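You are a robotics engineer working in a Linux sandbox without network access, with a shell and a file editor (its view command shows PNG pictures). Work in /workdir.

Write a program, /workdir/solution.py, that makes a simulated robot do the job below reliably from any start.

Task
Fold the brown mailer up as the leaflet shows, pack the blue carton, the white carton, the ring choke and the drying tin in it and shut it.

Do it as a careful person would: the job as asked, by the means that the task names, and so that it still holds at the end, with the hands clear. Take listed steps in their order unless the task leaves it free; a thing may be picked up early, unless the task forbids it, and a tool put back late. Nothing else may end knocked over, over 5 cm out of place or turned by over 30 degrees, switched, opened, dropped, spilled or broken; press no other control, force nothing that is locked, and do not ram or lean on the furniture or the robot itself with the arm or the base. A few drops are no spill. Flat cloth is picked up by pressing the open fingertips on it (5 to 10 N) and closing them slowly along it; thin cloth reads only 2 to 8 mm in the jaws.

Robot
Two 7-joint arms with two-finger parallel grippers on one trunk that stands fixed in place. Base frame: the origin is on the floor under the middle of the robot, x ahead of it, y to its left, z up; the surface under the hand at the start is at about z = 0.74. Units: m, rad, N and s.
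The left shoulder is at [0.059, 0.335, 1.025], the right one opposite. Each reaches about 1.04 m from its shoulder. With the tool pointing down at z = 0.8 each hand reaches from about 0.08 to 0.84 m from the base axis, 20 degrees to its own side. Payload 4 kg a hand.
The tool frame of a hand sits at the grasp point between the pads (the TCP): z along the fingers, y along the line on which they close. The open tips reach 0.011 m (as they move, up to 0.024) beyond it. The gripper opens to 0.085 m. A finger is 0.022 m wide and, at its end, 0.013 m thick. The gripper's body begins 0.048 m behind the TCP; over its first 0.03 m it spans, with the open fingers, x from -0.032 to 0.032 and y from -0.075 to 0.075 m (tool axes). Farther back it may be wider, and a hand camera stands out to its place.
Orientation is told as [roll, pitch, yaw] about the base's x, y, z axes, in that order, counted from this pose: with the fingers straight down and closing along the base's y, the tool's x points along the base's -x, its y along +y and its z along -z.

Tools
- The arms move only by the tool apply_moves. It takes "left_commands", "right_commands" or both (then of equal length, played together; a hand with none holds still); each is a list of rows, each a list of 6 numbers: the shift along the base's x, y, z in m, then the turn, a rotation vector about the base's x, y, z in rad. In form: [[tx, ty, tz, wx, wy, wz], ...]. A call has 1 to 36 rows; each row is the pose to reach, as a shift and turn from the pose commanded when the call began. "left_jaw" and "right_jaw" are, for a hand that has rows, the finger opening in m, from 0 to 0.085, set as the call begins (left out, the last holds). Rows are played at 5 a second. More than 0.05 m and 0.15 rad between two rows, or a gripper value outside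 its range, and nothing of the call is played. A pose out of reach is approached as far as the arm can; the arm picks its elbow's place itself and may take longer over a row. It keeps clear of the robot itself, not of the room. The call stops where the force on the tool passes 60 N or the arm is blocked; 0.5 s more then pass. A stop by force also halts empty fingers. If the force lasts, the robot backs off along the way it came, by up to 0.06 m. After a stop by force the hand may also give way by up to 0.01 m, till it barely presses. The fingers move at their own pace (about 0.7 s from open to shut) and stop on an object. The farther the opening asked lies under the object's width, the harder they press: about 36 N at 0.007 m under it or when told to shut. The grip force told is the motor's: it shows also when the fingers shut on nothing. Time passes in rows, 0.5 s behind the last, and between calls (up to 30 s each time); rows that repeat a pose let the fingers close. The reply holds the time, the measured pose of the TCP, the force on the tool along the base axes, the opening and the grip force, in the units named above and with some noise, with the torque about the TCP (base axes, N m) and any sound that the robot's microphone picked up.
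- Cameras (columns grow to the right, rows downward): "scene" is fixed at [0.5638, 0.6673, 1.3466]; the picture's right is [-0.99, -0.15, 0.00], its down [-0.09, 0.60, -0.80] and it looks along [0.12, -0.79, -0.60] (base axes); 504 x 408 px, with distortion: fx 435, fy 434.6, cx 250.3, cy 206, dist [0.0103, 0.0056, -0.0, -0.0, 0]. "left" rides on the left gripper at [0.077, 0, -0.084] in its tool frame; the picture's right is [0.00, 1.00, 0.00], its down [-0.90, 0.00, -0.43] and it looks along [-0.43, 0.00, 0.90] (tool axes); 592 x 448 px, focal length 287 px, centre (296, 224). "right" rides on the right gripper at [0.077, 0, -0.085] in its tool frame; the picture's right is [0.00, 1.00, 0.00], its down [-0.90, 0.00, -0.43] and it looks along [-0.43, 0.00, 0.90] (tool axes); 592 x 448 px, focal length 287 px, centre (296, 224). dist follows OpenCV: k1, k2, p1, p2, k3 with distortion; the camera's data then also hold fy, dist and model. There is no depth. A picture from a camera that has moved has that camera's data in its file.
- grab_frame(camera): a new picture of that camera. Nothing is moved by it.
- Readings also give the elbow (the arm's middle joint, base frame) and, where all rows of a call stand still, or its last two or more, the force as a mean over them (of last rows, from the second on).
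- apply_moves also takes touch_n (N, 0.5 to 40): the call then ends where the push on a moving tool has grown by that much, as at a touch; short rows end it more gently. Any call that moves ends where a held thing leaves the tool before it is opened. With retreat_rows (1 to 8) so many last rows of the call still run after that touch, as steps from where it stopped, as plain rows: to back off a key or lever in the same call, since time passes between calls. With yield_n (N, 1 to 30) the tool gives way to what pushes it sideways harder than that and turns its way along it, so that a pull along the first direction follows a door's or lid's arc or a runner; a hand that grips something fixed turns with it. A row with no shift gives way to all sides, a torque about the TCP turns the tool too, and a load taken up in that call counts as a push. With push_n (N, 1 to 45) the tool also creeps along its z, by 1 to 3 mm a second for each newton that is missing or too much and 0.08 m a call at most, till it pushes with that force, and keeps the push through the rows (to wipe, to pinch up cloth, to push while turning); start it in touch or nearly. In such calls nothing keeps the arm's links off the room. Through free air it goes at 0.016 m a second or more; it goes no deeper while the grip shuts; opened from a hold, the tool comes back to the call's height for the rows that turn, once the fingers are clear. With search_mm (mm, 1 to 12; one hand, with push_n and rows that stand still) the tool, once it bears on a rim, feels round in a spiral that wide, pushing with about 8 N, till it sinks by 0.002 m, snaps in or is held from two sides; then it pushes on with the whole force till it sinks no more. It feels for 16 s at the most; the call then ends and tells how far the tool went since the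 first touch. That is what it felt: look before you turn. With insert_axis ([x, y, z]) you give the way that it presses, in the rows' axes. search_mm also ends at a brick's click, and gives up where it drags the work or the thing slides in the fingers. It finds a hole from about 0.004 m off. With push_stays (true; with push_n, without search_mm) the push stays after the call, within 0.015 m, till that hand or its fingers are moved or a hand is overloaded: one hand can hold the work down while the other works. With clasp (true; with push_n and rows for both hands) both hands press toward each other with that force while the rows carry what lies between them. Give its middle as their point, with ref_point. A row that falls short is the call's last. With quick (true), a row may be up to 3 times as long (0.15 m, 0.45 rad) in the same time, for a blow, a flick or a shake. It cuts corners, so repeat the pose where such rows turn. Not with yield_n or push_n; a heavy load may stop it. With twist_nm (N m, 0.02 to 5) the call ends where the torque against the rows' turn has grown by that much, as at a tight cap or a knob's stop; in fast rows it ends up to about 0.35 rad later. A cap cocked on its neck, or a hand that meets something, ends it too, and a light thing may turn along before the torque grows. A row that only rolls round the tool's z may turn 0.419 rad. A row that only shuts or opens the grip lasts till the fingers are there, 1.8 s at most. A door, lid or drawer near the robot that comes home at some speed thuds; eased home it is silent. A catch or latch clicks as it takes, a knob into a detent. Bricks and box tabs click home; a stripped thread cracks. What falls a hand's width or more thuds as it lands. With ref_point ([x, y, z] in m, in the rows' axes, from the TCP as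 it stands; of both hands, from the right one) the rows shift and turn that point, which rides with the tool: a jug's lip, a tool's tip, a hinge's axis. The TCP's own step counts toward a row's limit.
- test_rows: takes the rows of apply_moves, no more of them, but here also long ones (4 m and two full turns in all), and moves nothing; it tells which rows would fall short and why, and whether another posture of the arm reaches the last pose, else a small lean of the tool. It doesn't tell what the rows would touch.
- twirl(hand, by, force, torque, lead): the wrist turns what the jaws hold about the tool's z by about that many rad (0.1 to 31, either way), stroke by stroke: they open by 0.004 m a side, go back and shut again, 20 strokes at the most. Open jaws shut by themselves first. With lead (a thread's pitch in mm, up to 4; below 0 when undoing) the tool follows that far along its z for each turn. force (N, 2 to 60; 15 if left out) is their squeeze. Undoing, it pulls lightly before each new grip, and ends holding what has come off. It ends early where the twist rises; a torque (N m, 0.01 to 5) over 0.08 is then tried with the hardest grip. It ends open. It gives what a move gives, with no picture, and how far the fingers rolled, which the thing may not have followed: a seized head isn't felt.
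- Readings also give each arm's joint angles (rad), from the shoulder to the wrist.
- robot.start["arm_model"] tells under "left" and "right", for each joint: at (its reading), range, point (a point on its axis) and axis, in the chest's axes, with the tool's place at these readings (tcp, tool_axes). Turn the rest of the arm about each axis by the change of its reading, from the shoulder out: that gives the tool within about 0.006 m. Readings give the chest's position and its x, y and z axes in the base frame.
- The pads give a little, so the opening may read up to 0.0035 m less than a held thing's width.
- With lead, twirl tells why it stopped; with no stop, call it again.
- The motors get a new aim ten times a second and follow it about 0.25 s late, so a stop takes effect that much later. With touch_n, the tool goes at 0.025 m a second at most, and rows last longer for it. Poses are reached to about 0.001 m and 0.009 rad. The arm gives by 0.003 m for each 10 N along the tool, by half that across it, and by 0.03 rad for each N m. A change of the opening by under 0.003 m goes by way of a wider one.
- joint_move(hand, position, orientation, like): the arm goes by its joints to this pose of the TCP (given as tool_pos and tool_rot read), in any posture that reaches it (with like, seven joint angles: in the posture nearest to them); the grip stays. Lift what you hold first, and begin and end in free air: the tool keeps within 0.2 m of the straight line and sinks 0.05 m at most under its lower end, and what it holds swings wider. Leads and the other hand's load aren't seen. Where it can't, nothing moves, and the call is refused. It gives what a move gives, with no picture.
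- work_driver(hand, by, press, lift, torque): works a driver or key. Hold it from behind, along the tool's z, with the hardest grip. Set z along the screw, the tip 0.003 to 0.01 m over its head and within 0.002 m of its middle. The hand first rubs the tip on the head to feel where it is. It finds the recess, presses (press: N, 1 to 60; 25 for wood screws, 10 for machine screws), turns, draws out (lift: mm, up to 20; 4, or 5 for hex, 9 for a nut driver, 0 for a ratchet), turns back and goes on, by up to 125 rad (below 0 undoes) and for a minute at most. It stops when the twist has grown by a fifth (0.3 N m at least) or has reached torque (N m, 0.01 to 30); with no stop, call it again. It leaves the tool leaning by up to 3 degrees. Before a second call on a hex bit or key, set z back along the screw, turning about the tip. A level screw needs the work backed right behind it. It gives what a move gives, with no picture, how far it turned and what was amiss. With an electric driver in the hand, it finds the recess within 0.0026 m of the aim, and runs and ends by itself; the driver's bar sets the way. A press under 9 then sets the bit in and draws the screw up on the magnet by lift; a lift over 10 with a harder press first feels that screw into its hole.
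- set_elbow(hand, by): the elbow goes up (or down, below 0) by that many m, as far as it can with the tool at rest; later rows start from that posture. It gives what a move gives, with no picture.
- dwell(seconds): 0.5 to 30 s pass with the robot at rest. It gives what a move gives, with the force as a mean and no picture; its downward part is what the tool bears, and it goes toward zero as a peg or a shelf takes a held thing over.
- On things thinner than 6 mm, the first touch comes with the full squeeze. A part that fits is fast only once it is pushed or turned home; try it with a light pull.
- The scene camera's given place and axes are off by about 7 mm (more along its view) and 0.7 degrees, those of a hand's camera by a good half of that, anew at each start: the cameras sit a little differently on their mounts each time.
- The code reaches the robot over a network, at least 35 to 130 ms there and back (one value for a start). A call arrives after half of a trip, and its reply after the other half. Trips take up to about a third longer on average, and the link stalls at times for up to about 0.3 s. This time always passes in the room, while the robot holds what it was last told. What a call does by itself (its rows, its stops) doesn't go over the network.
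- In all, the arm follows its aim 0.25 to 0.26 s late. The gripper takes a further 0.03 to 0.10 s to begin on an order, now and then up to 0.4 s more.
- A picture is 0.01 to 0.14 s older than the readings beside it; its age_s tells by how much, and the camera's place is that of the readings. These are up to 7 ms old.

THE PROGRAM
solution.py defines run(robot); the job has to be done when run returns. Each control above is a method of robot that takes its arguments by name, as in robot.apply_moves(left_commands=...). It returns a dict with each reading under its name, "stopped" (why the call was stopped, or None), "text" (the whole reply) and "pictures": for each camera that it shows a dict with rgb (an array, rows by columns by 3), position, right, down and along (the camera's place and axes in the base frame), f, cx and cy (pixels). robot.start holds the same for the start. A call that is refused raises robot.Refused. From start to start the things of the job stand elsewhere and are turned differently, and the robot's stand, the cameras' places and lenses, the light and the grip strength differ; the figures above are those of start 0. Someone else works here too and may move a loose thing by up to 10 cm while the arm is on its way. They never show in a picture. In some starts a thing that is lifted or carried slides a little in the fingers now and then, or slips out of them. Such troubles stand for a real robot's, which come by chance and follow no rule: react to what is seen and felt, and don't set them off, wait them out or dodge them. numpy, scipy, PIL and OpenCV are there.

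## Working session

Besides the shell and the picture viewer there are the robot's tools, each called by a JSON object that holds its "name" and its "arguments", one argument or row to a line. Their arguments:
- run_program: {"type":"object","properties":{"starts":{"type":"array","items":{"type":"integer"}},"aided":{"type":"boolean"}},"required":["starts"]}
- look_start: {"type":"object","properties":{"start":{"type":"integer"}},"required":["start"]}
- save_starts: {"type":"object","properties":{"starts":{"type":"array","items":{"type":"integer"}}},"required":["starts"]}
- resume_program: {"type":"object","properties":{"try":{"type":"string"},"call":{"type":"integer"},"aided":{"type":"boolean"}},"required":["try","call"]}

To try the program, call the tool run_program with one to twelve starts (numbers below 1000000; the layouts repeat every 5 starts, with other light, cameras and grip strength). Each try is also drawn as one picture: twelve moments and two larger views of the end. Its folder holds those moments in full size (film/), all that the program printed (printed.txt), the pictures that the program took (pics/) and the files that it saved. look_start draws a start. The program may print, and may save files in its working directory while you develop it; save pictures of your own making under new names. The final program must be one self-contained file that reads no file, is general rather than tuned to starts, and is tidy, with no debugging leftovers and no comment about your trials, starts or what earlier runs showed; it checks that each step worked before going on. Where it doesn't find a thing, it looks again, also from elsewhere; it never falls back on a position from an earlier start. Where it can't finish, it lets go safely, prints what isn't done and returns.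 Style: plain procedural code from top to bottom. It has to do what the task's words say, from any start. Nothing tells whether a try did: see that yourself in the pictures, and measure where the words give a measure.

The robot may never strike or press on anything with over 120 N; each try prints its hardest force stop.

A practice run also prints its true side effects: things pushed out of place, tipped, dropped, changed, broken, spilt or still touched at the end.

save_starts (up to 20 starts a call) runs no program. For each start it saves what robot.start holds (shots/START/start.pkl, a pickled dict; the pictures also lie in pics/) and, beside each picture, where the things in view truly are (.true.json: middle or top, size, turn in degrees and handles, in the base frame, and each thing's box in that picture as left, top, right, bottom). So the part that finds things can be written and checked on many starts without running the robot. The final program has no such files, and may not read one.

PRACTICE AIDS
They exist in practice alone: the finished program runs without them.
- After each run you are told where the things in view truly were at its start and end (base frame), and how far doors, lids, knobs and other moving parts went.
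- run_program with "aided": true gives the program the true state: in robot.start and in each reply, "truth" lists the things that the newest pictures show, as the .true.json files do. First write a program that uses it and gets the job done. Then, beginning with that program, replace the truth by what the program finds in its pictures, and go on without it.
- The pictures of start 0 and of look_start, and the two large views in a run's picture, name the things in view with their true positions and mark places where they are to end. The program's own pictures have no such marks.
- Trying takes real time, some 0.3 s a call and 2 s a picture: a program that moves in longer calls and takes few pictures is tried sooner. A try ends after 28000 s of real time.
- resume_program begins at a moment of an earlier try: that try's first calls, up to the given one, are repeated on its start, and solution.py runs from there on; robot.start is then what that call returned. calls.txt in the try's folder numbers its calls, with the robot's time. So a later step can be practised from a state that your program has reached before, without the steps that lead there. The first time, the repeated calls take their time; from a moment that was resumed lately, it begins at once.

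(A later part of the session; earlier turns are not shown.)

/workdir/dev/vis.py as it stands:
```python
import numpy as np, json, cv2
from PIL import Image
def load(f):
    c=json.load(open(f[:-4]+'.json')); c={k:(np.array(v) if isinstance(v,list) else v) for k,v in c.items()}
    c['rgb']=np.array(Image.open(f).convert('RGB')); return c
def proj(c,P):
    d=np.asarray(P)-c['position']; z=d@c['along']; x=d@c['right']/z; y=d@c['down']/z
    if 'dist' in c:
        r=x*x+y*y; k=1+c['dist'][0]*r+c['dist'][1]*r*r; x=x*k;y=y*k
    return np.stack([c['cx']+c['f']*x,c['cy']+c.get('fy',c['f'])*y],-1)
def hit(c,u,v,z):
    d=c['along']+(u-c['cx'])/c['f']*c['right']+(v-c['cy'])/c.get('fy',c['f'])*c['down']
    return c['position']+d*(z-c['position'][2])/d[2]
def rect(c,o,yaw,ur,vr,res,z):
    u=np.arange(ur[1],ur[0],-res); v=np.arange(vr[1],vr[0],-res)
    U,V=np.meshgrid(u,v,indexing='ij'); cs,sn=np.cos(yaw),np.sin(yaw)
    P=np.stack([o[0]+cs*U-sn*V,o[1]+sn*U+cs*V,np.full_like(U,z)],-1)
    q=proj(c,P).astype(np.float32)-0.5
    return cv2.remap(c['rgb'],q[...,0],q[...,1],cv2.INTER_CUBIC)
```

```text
truly, parts that move: brown mailer left front ear turns from 90 (shut) to 0 (open) degrees: -0 at the start, -0 to 160.3 on the way, 89.5 at the end; brown mailer left inner wall turns from 90 (shut) to 0 (open) degrees: 0 at the start, 0 to 109.5 on the way, 86.2 at the end; brown mailer left wall top turns from 90 (shut) to 0 (open) degrees: 0 at the start, -0.1 to 98.8 on the way, 93.1 at the end; brown mailer left outer wall turns from 90 (shut) to 0 (open) degrees: -0 at the start, -0 to 90.4 on the way, 89.5 at the end; brown mailer front wall turns from 90 (shut) to 0 (open) degrees: 0 at the start, -3.6 to 122.3 on the way, 87.9 at the end; brown mailer left back ear turns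 from 90 (shut) to 0 (open) degrees: 0 at the start, -3.2 to 153.3 on the way, 89.5 at the end; brown mailer right inner wall turns from 90 (shut) to 0 (open) degrees: 0 at the start, 0 to 109.6 on the way, 86.4 at the end; brown mailer right wall top turns from 90 (shut) to 0 (open) degrees: 0 at the start, -0.1 to 98.9 on the way, 92.8 at the end
Trying to pack the blue carton: the blue carton slipped out of the fingers.
Trying to pack the white carton: the fingers missed the white carton.
Trying to pack the drying tin: the drying tin slipped out of the fingers.
Trying to pack the drying tin: the drying tin is nowhere to be seen.
Trying to pack the drying tin: the drying tin is nowhere to be seen.
Trying to pack the drying tin: the drying tin is nowhere to be seen.
Trying to pack the drying tin: the drying tin is nowhere to be seen.
Not done: pack the drying tin, fold in the right wing, fold in the left wing, shut the lid.

start 4053: the program ran to its end; ended at 941 s after 410 calls; force stops 0; side effects: none; picture: runs/047_start4053/film.png
truly, at the start (base frame, m): brown mailer middle [0.608, 0.032, 0.741], turned -82.0 degrees; blue carton middle [0.524, -0.219, 0.751], turned -78.0 degrees; brown mailer inside top [0.612, 0.033, 0.743], turned -82.0 degrees; white carton middle [0.835, 0.248, 0.751], turned -58.0 degrees; ring choke middle [0.612, 0.37, 0.75], turned -106.0 degrees; drying tin middle [0.772, -0.231, 0.75], turned -69.0 degrees; brown mailer left front ear middle [0.505, 0.14, 0.741], turned to -0.0 degrees (shut 90.0, open 0.0); brown mailer left inner wall middle [0.582, 0.222, 0.741], turned to 0.0 degrees (shut 90.0, open 0.0); brown mailer left wall top middle [0.586, 0.191, 0.741], turned to 0.0 degrees (shut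 90.0, open 0.0); brown mailer left outer wall middle [0.59, 0.159, 0.741], turned to -0.0 degrees (shut 90.0, open 0.0); brown mailer right front ear middle [0.538, -0.099, 0.741], turned to -0.0 degrees (shut 90.0, open 0.0); brown mailer right inner wall middle [0.634, -0.158, 0.741], turned to 0.0 degrees (shut 90.0, open 0.0); brown mailer right wall top middle [0.629, -0.126, 0.741], turned to 0.0 degrees (shut 90.0, open 0.0); brown mailer left back ear middle [0.677, 0.164, 0.741], turned to 0.0 degrees (shut 90.0, open 0.0); brown mailer front wall middle [0.521, 0.02, 0.741], turned to 0.0 degrees (shut 90.0, open 0.0); brown mailer right outer wall middle [0.625, -0.094, 0.741], turned to -0.0 degrees (shut 90.0, open 0.0)
truly, at the end (base frame, m): brown mailer right wall top middle [0.545, -0.093, 0.799], turned to 92.5 degrees (shut 90.0, open 0.0); brown mailer left wall top middle [0.55, 0.098, 0.799], turned to 92.8 degrees (shut 90.0, open 0.0); brown mailer right outer wall middle [0.545, -0.096, 0.771], turned to 89.5 degrees (shut 90.0, open 0.0); brown mailer left outer wall middle [0.55, 0.101, 0.771], turned to 89.5 degrees (shut 90.0, open 0.0); brown mailer right lid wing middle [0.545, -0.085, 0.776], turned to 88.9 degrees (shut 90.0, open 0.0); brown mailer right inner wall middle [0.545, -0.089, 0.771], turned to 86.8 degrees (shut 90.0, open 0.0); brown mailer left lid wing middle [0.549, 0.09, 0.776], turned to 90.1 degrees (shut 90.0, open 0.0); brown mailer lid middle [0.547, 0.003, 0.797], turned to 91.0 degrees (shut 90.0, open 0.0); brown mailer back wall middle [0.606, 0.001, 0.771], turned to 91.3 degrees (shut 90.0, open 0.0); brown mailer tuck flap middle [0.491, 0.004, 0.769], turned to 88.5 degrees (shut 90.0, open 0.0);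 brown mailer front wall middle [0.487, 0.004, 0.77], turned to 87.5 degrees (shut 90.0, open 0.0)
truly, parts that move: brown mailer left front ear turns from 90 (shut) to 0 (open) degrees: -0 at the start, -0 to 159.9 on the way, 89.5 at the end; brown mailer left inner wall turns from 90 (shut) to 0 (open) degrees: 0 at the start, 0 to 109.2 on the way, 86.5 at the end; brown mailer left wall top turns from 90 (shut) to 0 (open) degrees: 0 at the start, -0.1 to 99 on the way, 92.8 at the end; brown mailer left outer wall turns from 90 (shut) to 0 (open) degrees: -0 at the start, -0 to 90.5 on the way, 89.5 at the end; brown mailer right front ear turns from 90 (shut) to 0 (open) degrees: -0 at the start, -0 to 158.4 on the way, 89.5 at the end; brown mailer right inner wall turns from 90 (shut) to 0 (open) degrees: 0 at the start, 0 to 109.5 on the way, 86.8 at the end; brown mailer right wall top turns from 90 (shut) to 0 (open) degrees: 0 at the start, -0.1 to 98.8 on the way, 92.5 at the end; brown mailer left back ear turns from 90 (shut) to 0 (open) degrees: 0 at the start, -4.9 to 152.7 on the way, 89.5 at the end
Trying to fold up the back wall: the back wall stands at 1 degrees.
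The mailer is folded, packed and shut.

start 5054: the program ran to its end; ended at 783 s after 353 calls; force stops 0; side effects: none; picture: runs/047_start5054/film.png
truly, at the start (base frame, m): brown mailer middle [0.623, -0.051, 0.741], turned -75.0 degrees; blue carton middle [0.657, -0.328, 0.751], turned -86.0 degrees; brown mailer inside top [0.627, -0.05, 0.743], turned -75.0 degrees; white carton middle [0.665, 0.294, 0.751], turned -85.0 degrees; ring choke middle [0.595, 0.332, 0.75], turned -82.0 degrees; drying tin middle [0.754, -0.322, 0.75], turned -123.0 degrees; brown mailer left inner wall middle [0.572, 0.134, 0.741], turned to 0.0 degrees (shut 90.0, open 0.0); brown mailer left wall top middle [0.58, 0.103, 0.741], turned to 0.0 degrees (shut 90.0, open 0.0); brown mailer left outer wall middle [0.589, 0.072, 0.741], turned to -0.0 degrees (shut 90.0, open 0.0); brown mailer right front ear middle [0.572, -0.191, 0.741], turned to -0.0 degrees (shut 90.0, open 0.0); brown mailer left front ear middle [0.507, 0.043, 0.741], turned to -0.0 degrees (shut 90.0, open 0.0); brown mailer left back ear middle [0.674, 0.089, 0.741], turned to 0.0 degrees (shut 90.0, open 0.0); brown mailer front wall middle [0.538, -0.074, 0.741], turned to 0.0 degrees (shut 90.0, open 0.0); brown mailer right wall top middle [0.666, -0.205, 0.741], turned to 0.0 degrees (shut 90.0, open 0.0); brown mailer right outer wall middle [0.657, -0.174, 0.741], turned to -0.0 degrees (shut 90.0, open 0.0); brown mailer right inner wall middle [0.674, -0.235, 0.741], turned to 0.0 degrees (shut 90.0, open 0.0)
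truly, at the end (base frame, m): brown mailer left wall top middle [0.552, 0.089, 0.799], turned to 92.6 degrees (shut 90.0, open 0.0); brown mailer right wall top middle [0.548, -0.101, 0.799], turned to 92.6 degrees (shut 90.0, open 0.0); brown mailer left outer wall middle [0.552, 0.093, 0.771], turned to 89.5 degrees (shut 90.0, open 0.0); brown mailer right outer wall middle [0.548, -0.104, 0.771], turned to 89.5 degrees (shut 90.0, open 0.0); brown mailer left lid wing middle [0.552, 0.082, 0.776], turned to 88.9 degrees (shut 90.0, open 0.0); brown mailer left inner wall middle [0.552, 0.086, 0.771], turned to 86.7 degrees (shut 90.0, open 0.0); brown mailer right lid wing middle [0.548, -0.093, 0.776], turned to 89.5 degrees (shut 90.0, open 0.0); brown mailer lid middle [0.55, -0.006, 0.797], turned to 91.0 degrees (shut 90.0, open 0.0); brown mailer back wall middle [0.608, -0.007, 0.771], turned to 91.3 degrees (shut 90.0, open 0.0); brown mailer tuck flap middle [0.494, -0.005, 0.769], turned to 88.5 degrees (shut 90.0, open 0.0); brown mailer front wall middle [0.49, -0.004, 0.77], turned to 87.7 degrees (shut 90.0, open 0.0)
truly, parts that move: brown mailer left inner wall turns from 90 (shut) to 0 (open) degrees: 0 at the start, 0 to 107.9 on the way, 86.7 at the end; brown mailer left wall top turns from 90 (shut) to 0 (open) degrees: 0 at the start, -0.2 to 98.6 on the way, 92.6 at the end; brown mailer left outer wall turns from 90 (shut) to 0 (open) degrees: -0 at the start, -0 to 90.5 on the way, 89.5 at the end; brown mailer right front ear turns from 90 (shut) to 0 (open) degrees: -0 at the start, -0 to 158.6 on the way, 89.5 at the end; brown mailer left front ear turns from 90 (shut) to 0 (open) degrees: -0 at the start, -0 to 156.2 on the way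, 89.5 at the end; brown mailer left back ear turns from 90 (shut) to 0 (open) degrees: 0 at the start, -4.2 to 155.5 on the way, 89.5 at the end; brown mailer front wall turns from 90 (shut) to 0 (open) degrees: 0 at the start, -3.6 to 121.8 on the way, 87.7 at the end; brown mailer right wall top turns from 90 (shut) to 0 (open) degrees: 0 at the start, 0 to 99 on the way, 92.6 at the end
The mailer is folded, packed and shut.

start 6055: the program ran to its end; ended at 871 s after 391 calls; force stops 0; side effects: none; picture: runs/047_start6055/film.png
truly, at the start (base frame, m): brown mailer middle [0.61, -0.042, 0.741], turned -94.0 degrees; blue carton middle [0.639, -0.344, 0.751], turned -59.0 degrees; brown mailer inside top [0.614, -0.042, 0.743], turned -94.0 degrees; white carton middle [0.701, 0.284, 0.751], turned -94.0 degrees; ring choke middle [0.54, 0.217, 0.75], turned -106.0 degrees; drying tin middle [0.724, -0.274, 0.75], turned -81.0 degrees; brown mailer right front ear middle [0.514, -0.156, 0.741], turned to -0.0 degrees (shut 90.0, open 0.0); brown mailer right inner wall middle [0.596, -0.233, 0.741], turned to 0.0 degrees (shut 90.0, open 0.0); brown mailer right wall top middle [0.598, -0.201, 0.741], turned to 0.0 degrees (shut 90.0, open 0.0); brown mailer right outer wall middle [0.6, -0.169, 0.741], turned to -0.0 degrees (shut 90.0, open 0.0); brown mailer front wall middle [0.522, -0.035, 0.741], turned to 0.0 degrees (shut 90.0, open 0.0); brown mailer right back ear middle [0.687, -0.169, 0.741], turned to 0.0 degrees (shut 90.0, open 0.0); brown mailer left front ear middle [0.532, 0.085, 0.741], turned to -0.0 degrees (shut 90.0, open 0.0); brown mailer back wall middle [0.698, -0.048, 0.741], turned to -0.0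 degrees (shut 90.0, open 0.0); brown mailer left wall top middle [0.621, 0.118, 0.741], turned to 0.0 degrees (shut 90.0, open 0.0); brown mailer left inner wall middle [0.624, 0.149, 0.741], turned to 0.0 degrees (shut 90.0, open 0.0)
truly, at the end (base frame, m): brown mailer left wall top middle [0.562, 0.09, 0.799], turned to 93.3 degrees (shut 90.0, open 0.0); brown mailer right wall top middle [0.561, -0.1, 0.799], turned to 92.4 degrees (shut 90.0, open 0.0); brown mailer left outer wall middle [0.562, 0.093, 0.771], turned to 89.5 degrees (shut 90.0, open 0.0); brown mailer right outer wall middle [0.561, -0.104, 0.771], turned to 89.5 degrees (shut 90.0, open 0.0); brown mailer left lid wing middle [0.562, 0.082, 0.777], turned to 90.4 degrees (shut 90.0, open 0.0); brown mailer left inner wall middle [0.562, 0.086, 0.771], turned to 86.0 degrees (shut 90.0, open 0.0); brown mailer right lid wing middle [0.561, -0.093, 0.777], turned to 88.9 degrees (shut 90.0, open 0.0); brown mailer right inner wall middle [0.561, -0.097, 0.771], turned to 86.9 degrees (shut 90.0, open 0.0); brown mailer lid middle [0.562, -0.005, 0.798], turned to 90.0 degrees (shut 90.0, open 0.0); brown mailer back wall middle [0.62, -0.006, 0.771], turned to 91.3 degrees (shut 90.0, open 0.0); brown mailer tuck flap middle [0.505, -0.005, 0.771], turned to 89.5 degrees (shut 90.0, open 0.0); brown mailer front wall middle [0.501, -0.005, 0.77], turned to 87.6 degrees (shut 90.0, open 0.0)
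truly, parts that move: brown mailer right front ear turns from 90 (shut) to 0 (open) degrees: -0 at the start, -0 to 160.1 on the way, 89.5 at the end; brown mailer right inner wall turns from 90 (shut) to 0 (open) degrees: 0 at the start, -0.1 to 109.4 on the way, 86.9 at the end; brown mailer right wall top turns from 90 (shut) to 0 (open) degrees: 0 at the start, -0.1 to 98.5 on the way, 92.4 at the end; brown mailer right outer wall turns from 90 (shut) to 0 (open) degrees: -0 at the start, -0.1 to 90.5 on the way, 89.5 at the end; brown mailer front wall turns from 90 (shut) to 0 (open) degrees: 0 at the start, -3.9 to 125.2 on the way, 87.6 at the end; brown mailer right back ear turns from 90 (shut) to 0 (open) degrees: 0 at the start, -1.2 to 155.4 on the way, 89.5 at the end; brown mailer left front ear turns from 90 (shut) to 0 (open) degrees: -0 at the start, -0 to 158.3 on the way, 89.5 at the end; brown mailer back wall turns from 90 (shut) to 0 (open) degrees: -0 at the start, -0.8 to 135.9 on the way, 91.3 at the end
Trying to pack the blue carton: the fingers missed the blue carton.
Trying to pack the blue carton: the blue carton slipped out of the fingers.
The mailer is folded, packed and shut.

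start 7056: the program ran to its end; ended at 979 s after 446 calls; force stops 0; side effects: none; picture: runs/047_start7056/film.png
truly, at the start (base frame, m): brown mailer middle [0.608, -0.044, 0.741], turned -81.0 degrees; blue carton middle [0.581, -0.362, 0.751], turned -110.0 degrees; brown mailer inside top [0.612, -0.043, 0.743], turned -81.0 degrees; white carton middle [0.77, 0.188, 0.751], turned -76.0 degrees; ring choke middle [0.559, 0.285, 0.75], turned -83.0 degrees; drying tin middle [0.793, -0.295, 0.75], turned -68.0 degrees; brown mailer left inner wall middle [0.576, 0.145, 0.741], turned to 0.0 degrees (shut 90.0, open 0.0); brown mailer left wall top middle [0.582, 0.114, 0.741], turned to 0.0 degrees (shut 90.0, open 0.0); brown mailer left front ear middle [0.502, 0.061, 0.741], turned to -0.0 degrees (shut 90.0, open 0.0); brown mailer left outer wall middle [0.587, 0.082, 0.741], turned to -0.0 degrees (shut 90.0, open 0.0); brown mailer left back ear middle [0.673, 0.09, 0.741], turned to 0.0 degrees (shut 90.0, open 0.0); brown mailer right inner wall middle [0.639, -0.233, 0.741], turned to 0.0 degrees (shut 90.0, open 0.0); brown mailer right front ear middle [0.542, -0.178, 0.741], turned to -0.0 degrees (shut 90.0, open 0.0); brown mailer right wall top middle [0.634, -0.202, 0.741], turned to 0.0 degrees (shut 90.0, open 0.0); brown mailer front wall middle [0.521, -0.058, 0.741], turned to 0.0 degrees (shut 90.0, open 0.0); brown mailer right outer wall middle [0.629, -0.17, 0.741], turned to -0.0 degrees (shut 90.0, open 0.0)
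truly, at the end (base frame, m): brown mailer right wall top middle [0.572, -0.087, 0.799], turned to 94.0 degrees (shut 90.0, open 0.0); brown mailer left wall top middle [0.574, 0.103, 0.8], turned to 89.8 degrees (shut 90.0, open 0.0); brown mailer right outer wall middle [0.572, -0.091, 0.771], turned to 89.5 degrees (shut 90.0, open 0.0); brown mailer left outer wall middle [0.574, 0.106, 0.771], turned to 89.5 degrees (shut 90.0, open 0.0); brown mailer right lid wing middle [0.572, -0.079, 0.776], turned to 89.1 degrees (shut 90.0, open 0.0); brown mailer left lid wing middle [0.574, 0.095, 0.776], turned to 89.5 degrees (shut 90.0, open 0.0); brown mailer right inner wall middle [0.572, -0.083, 0.771], turned to 85.3 degrees (shut 90.0, open 0.0); brown mailer lid middle [0.573, 0.008, 0.797], turned to 91.0 degrees (shut 90.0, open 0.0); brown mailer back wall middle [0.632, 0.007, 0.771], turned to 91.3 degrees (shut 90.0, open 0.0); brown mailer tuck flap middle [0.517, 0.008, 0.769], turned to 88.5 degrees (shut 90.0, open 0.0); brown mailer front wall middle [0.512, 0.009, 0.77], turned to 86.0 degrees (shut 90.0, open 0.0)
truly, parts that move: brown mailer left inner wall turns from 90 (shut) to 0 (open) degrees: 0 at the start, 0 to 109.1 on the way, 89.5 at the end; brown mailer left wall top turns from 90 (shut) to 0 (open) degrees: 0 at the start, -0.2 to 99.1 on the way, 89.8 at the end; brown mailer left front ear turns from 90 (shut) to 0 (open) degrees: -0 at the start, -0 to 157.9 on the way, 89.5 at the end; brown mailer left outer wall turns from 90 (shut) to 0 (open) degrees: -0 at the start, -0 to 90.5 on the way, 89.5 at the end; brown mailer left back ear turns from 90 (shut) to 0 (open) degrees: 0 at the start, -3.9 to 151.9 on the way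, 89.5 at the end; brown mailer right inner wall turns from 90 (shut) to 0 (open) degrees: 0 at the start, -0.2 to 109.5 on the way, 85.3 at the end; brown mailer right front ear turns from 90 (shut) to 0 (open) degrees: -0 at the start, -0 to 160.6 on the way, 89.5 at the end; brown mailer right wall top turns from 90 (shut) to 0 (open) degrees: 0 at the start, -0.4 to 99.2 on the way, 94 at the end
Trying to raise the right wall: the right outer wall stands at -6 degrees.
Trying to raise the right wall: the right outer wall stands at -3 degrees.
Trying to pack the blue carton: the blue carton slipped out of the fingers.
The mailer is folded, packed and shut.

start 8057: the program ran to its end; ended at 792 s after 357 calls; force stops 0; side effects: none; picture: runs/047_start8057/film.png
truly, at the start (base frame, m): brown mailer middle [0.602, 0.003, 0.741], turned -96.0 degrees; blue carton middle [0.609, -0.319, 0.751], turned -85.0 degrees; brown mailer inside top [0.606, 0.002, 0.743], turned -96.0 degrees; white carton middle [0.649, 0.289, 0.751], turned -58.0 degrees; ring choke middle [0.727, 0.217, 0.75], turned -57.0 degrees; drying tin middle [0.731, -0.298, 0.75], turned -84.0 degrees; brown mailer left front ear middle [0.529, 0.133, 0.741], turned to -0.0 degrees (shut 90.0, open 0.0); brown mailer left inner wall middle [0.623, 0.193, 0.741], turned to 0.0 degrees (shut 90.0, open 0.0); brown mailer left wall top middle [0.62, 0.162, 0.741], turned to 0.0 degrees (shut 90.0, open 0.0); brown mailer left outer wall middle [0.616, 0.13, 0.741], turned to -0.0 degrees (shut 90.0, open 0.0); brown mailer front wall middle [0.515, 0.012, 0.741], turned to 0.0 degrees (shut 90.0, open 0.0); brown mailer left back ear middle [0.702, 0.114,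 0.741], turned to 0.0 degrees (shut 90.0, open 0.0); brown mailer right front ear middle [0.503, -0.108, 0.741], turned to -0.0 degrees (shut 90.0, open 0.0); brown mailer right inner wall middle [0.581, -0.188, 0.741], turned to 0.0 degrees (shut 90.0, open 0.0); brown mailer right wall top middle [0.585, -0.156, 0.741], turned to 0.0 degrees (shut 90.0, open 0.0); brown mailer back wall middle [0.69, -0.007, 0.741], turned to -0.0 degrees (shut 90.0, open 0.0)
truly, at the end (base frame, m): brown mailer right wall top middle [0.559, -0.096, 0.799], turned to 92.5 degrees (shut 90.0, open 0.0); brown mailer left wall top middle [0.559, 0.095, 0.799], turned to 92.4 degrees (shut 90.0, open 0.0); brown mailer right outer wall middle [0.559, -0.099, 0.771], turned to 89.5 degrees (shut 90.0, open 0.0); brown mailer left outer wall middle [0.559, 0.098, 0.771], turned to 89.5 degrees (shut 90.0, open 0.0); brown mailer right lid wing middle [0.559, -0.088, 0.776], turned to 88.9 degrees (shut 90.0, open 0.0); brown mailer right inner wall middle [0.559, -0.092, 0.771], turned to 86.8 degrees (shut 90.0, open 0.0); brown mailer left lid wing middle [0.559, 0.087, 0.776], turned to 88.9 degrees (shut 90.0, open 0.0); brown mailer lid middle [0.559, 0.0, 0.797], turned to 91.0 degrees (shut 90.0, open 0.0); brown mailer back wall middle [0.617, 0.0, 0.771], turned to 91.3 degrees (shut 90.0, open 0.0); brown mailer tuck flap middle [0.502, 0.0, 0.769], turned to 88.5 degrees (shut 90.0, open 0.0); brown mailer front wall middle [0.499, 0.0, 0.77], turned to 87.4 degrees (shut 90.0, open 0.0)
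truly, parts that move: brown mailer left front ear turns from 90 (shut) to 0 (open) degrees: -0 at the start, -0 to 156.9 on the way, 89.5 at the end; brown mailer left inner wall turns from 90 (shut) to 0 (open) degrees: 0 at the start, 0 to 109.8 on the way, 86.9 at the end; brown mailer left wall top turns from 90 (shut) to 0 (open) degrees: 0 at the start, 0 to 98.6 on the way, 92.4 at the end; brown mailer left outer wall turns from 90 (shut) to 0 (open) degrees: -0 at the start, -0 to 90.5 on the way, 89.5 at the end; brown mailer front wall turns from 90 (shut) to 0 (open) degrees: 0 at the start, -3.7 to 122.4 on the way, 87.4 at the end; brown mailer left back ear turns from 90 (shut) to 0 (open) degrees: 0 at the start, -3.5 to 150.6 on the way, 89.5 at the end; brown mailer right front ear turns from 90 (shut) to 0 (open) degrees: -0 at the start, -0 to 157.1 on the way, 89.5 at the end; brown mailer right inner wall turns from 90 (shut) to 0 (open) degrees: 0 at the start, 0 to 108.5 on the way, 86.8 at the end
The mailer is folded, packed and shut.

start 9058: the program ran to its end; ended at 830 s after 376 calls; force stops 0; side effects: none; picture: runs/047_start9058/film.png
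truly, at the start (base frame, m): brown mailer middle [0.608, 0.032, 0.741], turned -82.0 degrees; blue carton middle [0.524, -0.219, 0.751], turned -78.0 degrees; brown mailer inside top [0.612, 0.033, 0.743], turned -82.0 degrees; white carton middle [0.835, 0.248, 0.751], turned -58.0 degrees; ring choke middle [0.612, 0.37, 0.75], turned -106.0 degrees; drying tin middle [0.772, -0.231, 0.75], turned -69.0 degrees; brown mailer right front ear middle [0.538, -0.099, 0.741], turned to -0.0 degrees (shut 90.0, open 0.0); brown mailer right inner wall middle [0.634, -0.158, 0.741], turned to 0.0 degrees (shut 90.0, open 0.0); brown mailer right wall top middle [0.629, -0.126, 0.741], turned to 0.0 degrees (shut 90.0, open 0.0); brown mailer right outer wall middle [0.625, -0.094, 0.741], turned to -0.0 degrees (shut 90.0, open 0.0); brown mailer front wall middle [0.521, 0.02, 0.741], turned to 0.0 degrees (shut 90.0, open 0.0); brown mailer left inner wall middle [0.582, 0.222, 0.741], turned to 0.0 degrees (shut 90.0, open 0.0); brown mailer right back ear middle [0.71, -0.076, 0.741], turned to 0.0 degrees (shut 90.0, open 0.0); brown mailer left front ear middle [0.505, 0.14, 0.741], turned to -0.0 degrees (shut 90.0, open 0.0); brown mailer left wall top middle [0.586, 0.191, 0.741], turned to 0.0 degrees (shut 90.0, open 0.0); brown mailer left outer wall middle [0.59, 0.159, 0.741], turned to -0.0 degrees (shut 90.0, open 0.0)
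truly, at the end (base frame, m): brown mailer right wall top middle [0.555, -0.094, 0.799], turned to 92.5 degrees (shut 90.0, open 0.0); brown mailer left wall top middle [0.557, 0.097, 0.799], turned to 93.1 degrees (shut 90.0, open 0.0); brown mailer left outer wall middle [0.558, 0.1, 0.771], turned to 89.5 degrees (shut 90.0, open 0.0); brown mailer right outer wall middle [0.555, -0.097, 0.771], turned to 89.5 degrees (shut 90.0, open 0.0); brown mailer left lid wing middle [0.557, 0.089, 0.776], turned to 89.0 degrees (shut 90.0, open 0.0); brown mailer right lid wing middle [0.555, -0.086, 0.776], turned to 88.9 degrees (shut 90.0, open 0.0); brown mailer right inner wall middle [0.555, -0.09, 0.771], turned to 86.7 degrees (shut 90.0, open 0.0); brown mailer lid middle [0.556, 0.001, 0.797], turned to 91.0 degrees (shut 90.0, open 0.0); brown mailer back wall middle [0.615, 0.001, 0.771], turned to 91.3 degrees (shut 90.0, open 0.0); brown mailer tuck flap middle [0.5, 0.002, 0.769], turned to 88.6 degrees (shut 90.0, open 0.0); brown mailer front wall middle [0.496, 0.002, 0.77], turned to 87.6 degrees (shut 90.0, open 0.0)
truly, parts that move: brown mailer right front ear turns from 90 (shut) to 0 (open) degrees: -0 at the start, -0 to 156.3 on the way, 89.5 at the end; brown mailer right inner wall turns from 90 (shut) to 0 (open) degrees: 0 at the start, 0 to 108.7 on the way, 86.7 at the end; brown mailer right wall top turns from 90 (shut) to 0 (open) degrees: 0 at the start, -0.1 to 99 on the way, 92.5 at the end; brown mailer right outer wall turns from 90 (shut) to 0 (open) degrees: -0 at the start, -0 to 90.5 on the way, 89.5 at the end; brown mailer front wall turns from 90 (shut) to 0 (open) degrees: 0 at the start, -3.6 to 121.9 on the way, 87.6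 at the end; brown mailer left inner wall turns from 90 (shut) to 0 (open) degrees: 0 at the start, 0 to 99.9 on the way, 86.2 at the end; brown mailer right back ear turns from 90 (shut) to 0 (open) degrees: 0 at the start, -1.1 to 154.4 on the way, 89.5 at the end; brown mailer left front ear turns from 90 (shut) to 0 (open) degrees: -0 at the start, -0 to 160.7 on the way, 89.6 at the end
The mailer is folded, packed and shut.

start 10059: the program ran to its end; ended at 891 s after 408 calls; force stops 0; side effects: none; picture: runs/047_start10059/film.png
truly, at the start (base frame, m): brown mailer middle [0.623, -0.051, 0.741], turned -75.0 degrees; blue carton middle [0.657, -0.328, 0.751], turned -86.0 degrees; brown mailer inside top [0.627, -0.05, 0.743], turned -75.0 degrees; white carton middle [0.665, 0.294, 0.751], turned -85.0 degrees; ring choke middle [0.595, 0.332, 0.75], turned -82.0 degrees; drying tin middle [0.754, -0.322, 0.75], turned -123.0 degrees; brown mailer right front ear middle [0.572, -0.191, 0.741], turned to -0.0 degrees (shut 90.0, open 0.0); brown mailer right inner wall middle [0.674, -0.235, 0.741], turned to 0.0 degrees (shut 90.0, open 0.0); brown mailer left inner wall middle [0.572, 0.134, 0.741], turned to 0.0 degrees (shut 90.0, open 0.0); brown mailer right wall top middle [0.666, -0.205, 0.741], turned to 0.0 degrees (shut 90.0, open 0.0); brown mailer left wall top middle [0.58, 0.103, 0.741], turned to 0.0 degrees (shut 90.0, open 0.0); brown mailer right outer wall middle [0.657, -0.174, 0.741], turned to -0.0 degrees (shut 90.0, open 0.0); brown mailer left outer wall middle [0.589, 0.072, 0.741], turned to -0.0 degrees (shut 90.0, open 0.0); brown mailer left front ear middle [0.507, 0.043, 0.741], turned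 to -0.0 degrees (shut 90.0, open 0.0); brown mailer left back ear middle [0.674, 0.089, 0.741], turned to 0.0 degrees (shut 90.0, open 0.0); brown mailer front wall middle [0.538, -0.074, 0.741], turned to 0.0 degrees (shut 90.0, open 0.0)
truly, at the end (base frame, m): brown mailer right wall top middle [0.553, -0.091, 0.799], turned to 92.8 degrees (shut 90.0, open 0.0); brown mailer left wall top middle [0.559, 0.099, 0.799], turned to 93.0 degrees (shut 90.0, open 0.0); brown mailer right outer wall middle [0.553, -0.094, 0.771], turned to 89.5 degrees (shut 90.0, open 0.0); brown mailer left outer wall middle [0.559, 0.103, 0.771], turned to 89.5 degrees (shut 90.0, open 0.0); brown mailer right lid wing middle [0.553, -0.083, 0.776], turned to 88.9 degrees (shut 90.0, open 0.0); brown mailer right inner wall middle [0.553, -0.087, 0.771], turned to 86.4 degrees (shut 90.0, open 0.0); brown mailer left lid wing middle [0.559, 0.092, 0.776], turned to 89.2 degrees (shut 90.0, open 0.0); brown mailer left inner wall middle [0.559, 0.096, 0.771], turned to 86.3 degrees (shut 90.0, open 0.0); brown mailer lid middle [0.556, 0.004, 0.797], turned to 91.0 degrees (shut 90.0, open 0.0); brown mailer back wall middle [0.614, 0.002, 0.771], turned to 91.3 degrees (shut 90.0, open 0.0); brown mailer tuck flap middle [0.5, 0.006, 0.769], turned to 88.5 degrees (shut 90.0, open 0.0); brown mailer front wall middle [0.496, 0.006, 0.77], turned to 87.5 degrees (shut 90.0, open 0.0)
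truly, parts that move: brown mailer right front ear turns from 90 (shut) to 0 (open) degrees: -0 at the start, -0 to 158.1 on the way, 89.5 at the end; brown mailer right inner wall turns from 90 (shut) to 0 (open) degrees: 0 at the start, -0.1 to 109.7 on the way, 86.4 at the end; brown mailer left inner wall turns from 90 (shut) to 0 (open) degrees: 0 at the start, 0 to 109.1 on the way, 86.3 at the end; brown mailer right wall top turns from 90 (shut) to 0 (open) degrees: 0 at the start, 0 to 98.9 on the way, 92.8 at the end; brown mailer left wall top turns from 90 (shut) to 0 (open) degrees: 0 at the start, -0.2 to 99.1 on the way, 93 at the end; brown mailer right outer wall turns from 90 (shut) to 0 (open) degrees: -0 at the start, -0 to 90.5 on the way, 89.5 at the end; brown mailer left outer wall turns from 90 (shut) to 0 (open) degrees: -0 at the start, -0 to 90.4 on the way, 89.5 at the end; brown mailer left front ear turns from 90 (shut) to 0 (open) degrees: -0 at the start, -0 to 159.2 on the way, 89.7 at the end
Trying to pack the blue carton: the blue carton slipped out of the fingers.
Trying to pack the blue carton: the blue carton slipped out of the fingers.
Trying to pack the ring choke: the ring choke slipped out of the fingers.
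The mailer is folded, packed and shut.
```

```bash
cd /workdir; ls runs/047_start3052/pics | tail -42 | grep png | tr '\n' ' '; sed -n '325,372p' runs/047_start3052/calls.txt | cut -c1-150; cat dev/mont.py; cat dev/off.py
```

```text
401_left.png 402_right.png 405_left.png 409_left.png 410_right.png 412_left.png 413_right.png 415_left.png 416_right.png 418_left.png 419_right.png 421_left.png 426_left.png 427_right.png 432_left.png 433_right.png 435_left.png 436_right.png 442_left.png 443_right.png 445_left.png 325 701.8 s apply_moves
326 705.3 s joint_move
327 706.4 s apply_moves
328 706.5 s grab_frame
329 706.5 s grab_frame
330 711.6 s apply_moves
331 711.6 s grab_frame
332 711.7 s grab_frame
333 717.6 s apply_moves
334 717.6 s grab_frame
335 717.7 s grab_frame
336 721.4 s apply_moves
337 721.4 s grab_frame
338 721.5 s grab_frame
339 727.4 s apply_moves
340 727.4 s grab_frame
341 729.4 s apply_moves
342 731.1 s set_elbow
343 734.5 s apply_moves
344 735.6 s apply_moves
345 735.7 s grab_frame
346 735.8 s grab_frame
347 740.8 s apply_moves
348 740.8 s grab_frame
349 740.9 s grab_frame
350 746.8 s apply_moves
351 746.8 s grab_frame
352 746.9 s grab_frame
353 750.5 s apply_moves
354 752.5 s joint_move
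355 753.5 s dwell
356 753.6 s grab_frame
357 753.7 s grab_frame
358 759.5 s apply_moves
359 759.6 s grab_frame
360 761.7 s apply_moves
361 765.3 s apply_moves
362 766.4 s apply_moves
363 766.5 s grab_frame
364 766.6 s grab_frame
365 771.6 s apply_moves
366 771.7 s grab_frame
367 771.8 s grab_frame
368 777.6 s apply_moves
369 777.7 s grab_frame
370 777.8 s grab_frame
371 781.4 s apply_moves
372 781.5 s grab_frame
import sys
from PIL import Image, ImageDraw
def mont(files,out,cols=3,scale=1.0,rot=True):
    ims=[]
    for f in files:
        im=Image.open(f).convert('RGB')
        if rot and ('left' in f.split('/')[-1] or 'right' in f.split('/')[-1]): im=im.rotate(180)
        if scale!=1: im=im.resize((int(im.width*scale),int(im.height*scale)),Image.LANCZOS)
        ImageDraw.Draw(im).text((3,3),f.split('/')[-1],fill=(255,0,255)); ims.append(im)
    w=max(i.width for i in ims);h=max(i.height for i in ims)
    o=Image.new('RGB',(w*min(cols,len(ims)),h*((len(ims)+cols-1)//cols)))
    for k,i in enumerate(ims): o.paste(i,(k%cols*w,k//cols*h))
    o.save(out)
if __name__=='__main__':
    mont(sys.argv[3:],'/workdir/pics/a.png',int(sys.argv[1]),float(sys.argv[2]))
"""helpers for offline vision tests"""
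import sys, json, time, numpy as np, cv2, pickle, glob, os
sys.path.insert(0,'/workdir'); sys.path.insert(0,'/workdir/dev')
import types
m=types.ModuleType('m'); exec(compile('\n\n'.join(open(f).read() for f in sorted(glob.glob('/workdir/src/[1-8]*.py'))),'src','exec'),m.__dict__)
from vis import load
class Player:
    def __init__(s): s.start=pickle.load(open('/workdir/shots/0/start.pkl','rb')); s.next=None
    def grab_frame(s,camera): return {'pictures':{camera:s.next}}
P=Player()
def reset(): m.begin(P)
def view(f):
    P.next=load(f); v=m.take_view(1 if 'left' in f else -1); v['rgb']=P.next['rgb']; v['file']=f; return v
def overlay(views,solids,known=None,masks=None,out='/workdir/pics/a.png',cols=3,scale=1):
    ims=[]
    for i,v in enumerate(views):
        im=v['rgb'].copy(); S=m.silhouette(v,solids[i] if isinstance(solids,tuple) else solids,known[i] if isinstance(known,tuple) else known or m.KNOWN)
        if masks is not None: im[np.isnan(masks[i])]=im[np.isnan(masks[i])]//2+np.uint8([0,0,90])
        cs,_=cv2.findContours(S,cv2.RETR_LIST,cv2.CHAIN_APPROX_NONE); cv2.drawContours(im,cs,-1,(255,0,0),1); ims.append(im[::-1,::-1])
    while len(ims)%cols: ims.append(ims[0]*0)
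    im=np.vstack([np.hstack(ims[i:i+cols]) for i in range(0,len(ims),cols)])
    cv2.imwrite(out,cv2.resize(im,None,fx=scale,fy=scale,interpolation=cv2.INTER_AREA)[...,::-1])
```

View /workdir/runs/047_start3052/film.png

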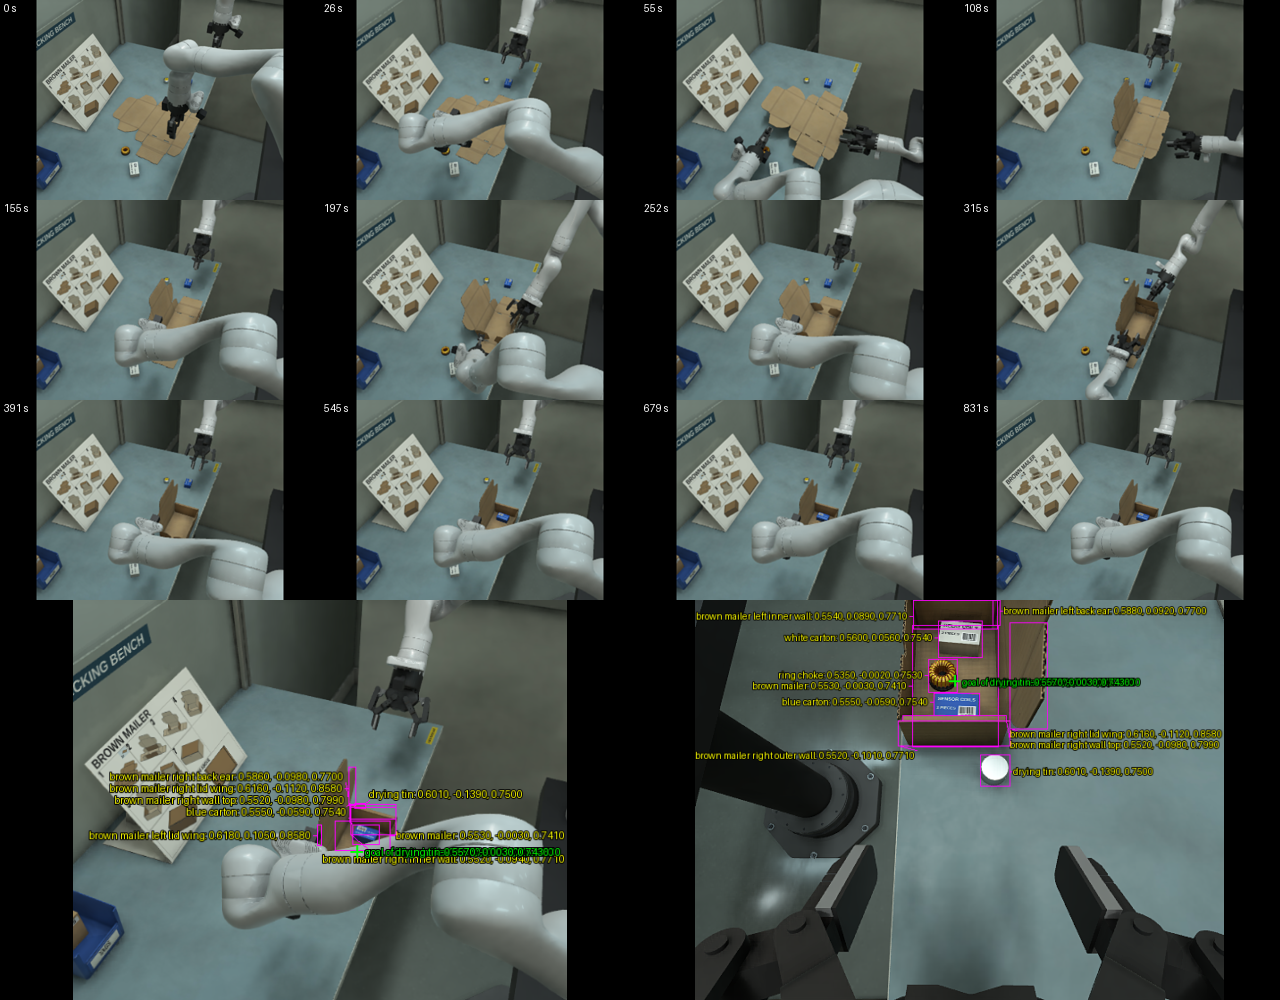

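```bash
cd /workdir; ls runs/047_start7056/pics | grep png | sed -n '1,60p' | tr '\n' ' '; echo; ls runs/047_start7056/film; sed -n '100,175p' runs/047_start7056/calls.txt | awk '{printf "%s:%s:%s ", $1,$2,substr($4,1,5)}'; echo; ls runs/047_start4053/pics | grep png | sed -n '1,34p' | tr '\n' ' '; echo; sed -n '25,75p' runs/047_start4053/calls.txt | awk '{printf "%s:%s:%s ", $1,$2,substr($4,1,5)}'
```

```text
000_left.png 000_right.png 000_scene.png 005_left.png 006_right.png 011_left.png 012_right.png 014_left.png 015_right.png 021_left.png 033_left.png 052_left.png 053_right.png 061_left.png 062_right.png 084_left.png 085_right.png 106_left.png 107_right.png 130_left.png 131_right.png 158_left.png 159_right.png 179_left.png 180_right.png 182_left.png 183_right.png 185_left.png 186_right.png 207_left.png 208_right.png 210_left.png 211_right.png 214_left.png 215_right.png 235_left.png 236_right.png 246_right.png 276_left.png 277_right.png 293_left.png 294_right.png 328_left.png 329_right.png 332_right.png 343_left.png 344_right.png 346_left.png 347_right.png 351_right.png 371_right.png 374_left.png 375_right.png 377_left.png 399_left.png 402_left.png 403_right.png 405_left.png 414_left.png 417_left.png 
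00_0s.png
01_39s.png
02_64s.png
03_104s.png
04_165s.png
05_242s.png
06_302s.png
07_424s.png
08_585s.png
09_769s.png
10_856s.png
11_979s.png
100:246.5:apply 101:250.1:apply 102:250.2:grab_ 103:250.3:grab_ 104:256.0:apply 105:257.4:apply 106:259.0:apply 107:260.4:apply 108:263.8:apply 109:265.0:set_e 110:266.0:apply 111:269.8:apply 112:272.4:apply 113:275.9:dwell 114:279.1:apply 115:281.8:apply 116:282.8:apply 117:286.6:apply 118:289.2:apply 119:292.8:dwell 120:295.2:apply 121:297.2:apply 122:298.2:apply 123:301.8:apply 124:303.8:joint 125:304.9:dwell 126:304.9:grab_ 127:305.0:grab_ 128:311.3:apply 129:312.6:apply 130:314.2:apply 131:315.6:apply 132:317.4:apply 133:319.0:apply 134:320.8:apply 135:322.4:set_e 136:323.6:apply 137:325.4:apply 138:330.4:apply 139:332.9:apply 140:334.7:apply 141:335.7:apply 142:337.9:apply 143:339.7:joint 144:340.8:dwell 145:340.9:grab_ 146:341.0:grab_ 147:345.2:apply 148:345.3:grab_ 149:345.4:grab_ 150:352.8:apply 151:352.9:grab_ 152:352.9:grab_ 153:357.0:apply 154:359.6:apply 155:361.0:apply 156:362.6:apply 157:364.1:apply 158:365.9:apply 159:367.4:apply 160:369.2:apply 161:370.8:set_e 162:372.0:apply 163:373.8:apply 164:378.8:apply 165:381.3:apply 166:383.1:apply 167:384.9:apply 168:387.8:apply 169:389.6:joint 170:390.7:dwell 171:390.8:grab_ 172:390.9:grab_ 173:395.3:apply 174:395.3:grab_ 175:395.4:grab_ 
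000_left.png 000_right.png 000_scene.png 004_left.png 006_right.png 011_left.png 012_right.png 015_left.png 016_right.png 021_right.png 038_left.png 039_right.png 048_left.png 049_right.png 071_left.png 072_right.png 079_left.png 080_right.png 083_left.png 084_right.png 092_left.png 093_right.png 114_left.png 115_right.png 134_left.png 135_right.png 158_left.png 159_right.png 185_left.png 186_right.png 208_left.png 209_right.png 217_right.png 246_left.png 
25:51.3:apply 26:52.8:apply 27:60.4:apply 28:61.4:apply 29:65.2:apply 30:65.3:grab_ 31:65.5:grab_ 32:69.9:apply 33:71.3:apply 34:73.0:apply 35:73.8:apply 36:77.7:apply 37:77.8:grab_ 38:77.9:grab_ 39:83.5:apply 40:87.3:apply 41:91.1:apply 42:92.8:apply 43:94.5:apply 44:97.7:apply 45:100.6:apply 46:107.1:apply 47:122.7:dwell 48:125.9:apply 49:127.1:apply 50:130.5:apply 51:133.1:apply 52:135.2:joint 53:136.4:dwell 54:136.5:grab_ 55:136.7:grab_ 56:140.0:apply 57:142.1:apply 58:142.9:apply 59:144.8:joint 60:146.1:apply 61:146.2:grab_ 62:146.3:grab_ 63:152.5:apply 64:152.6:grab_ 65:152.8:grab_ 66:157.0:apply 67:160.4:apply 68:161.9:apply 69:164.3:apply 70:165.2:apply 71:169.1:apply 72:169.2:grab_ 73:169.3:grab_ 74:175.6:apply 75:179.4:apply 
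```

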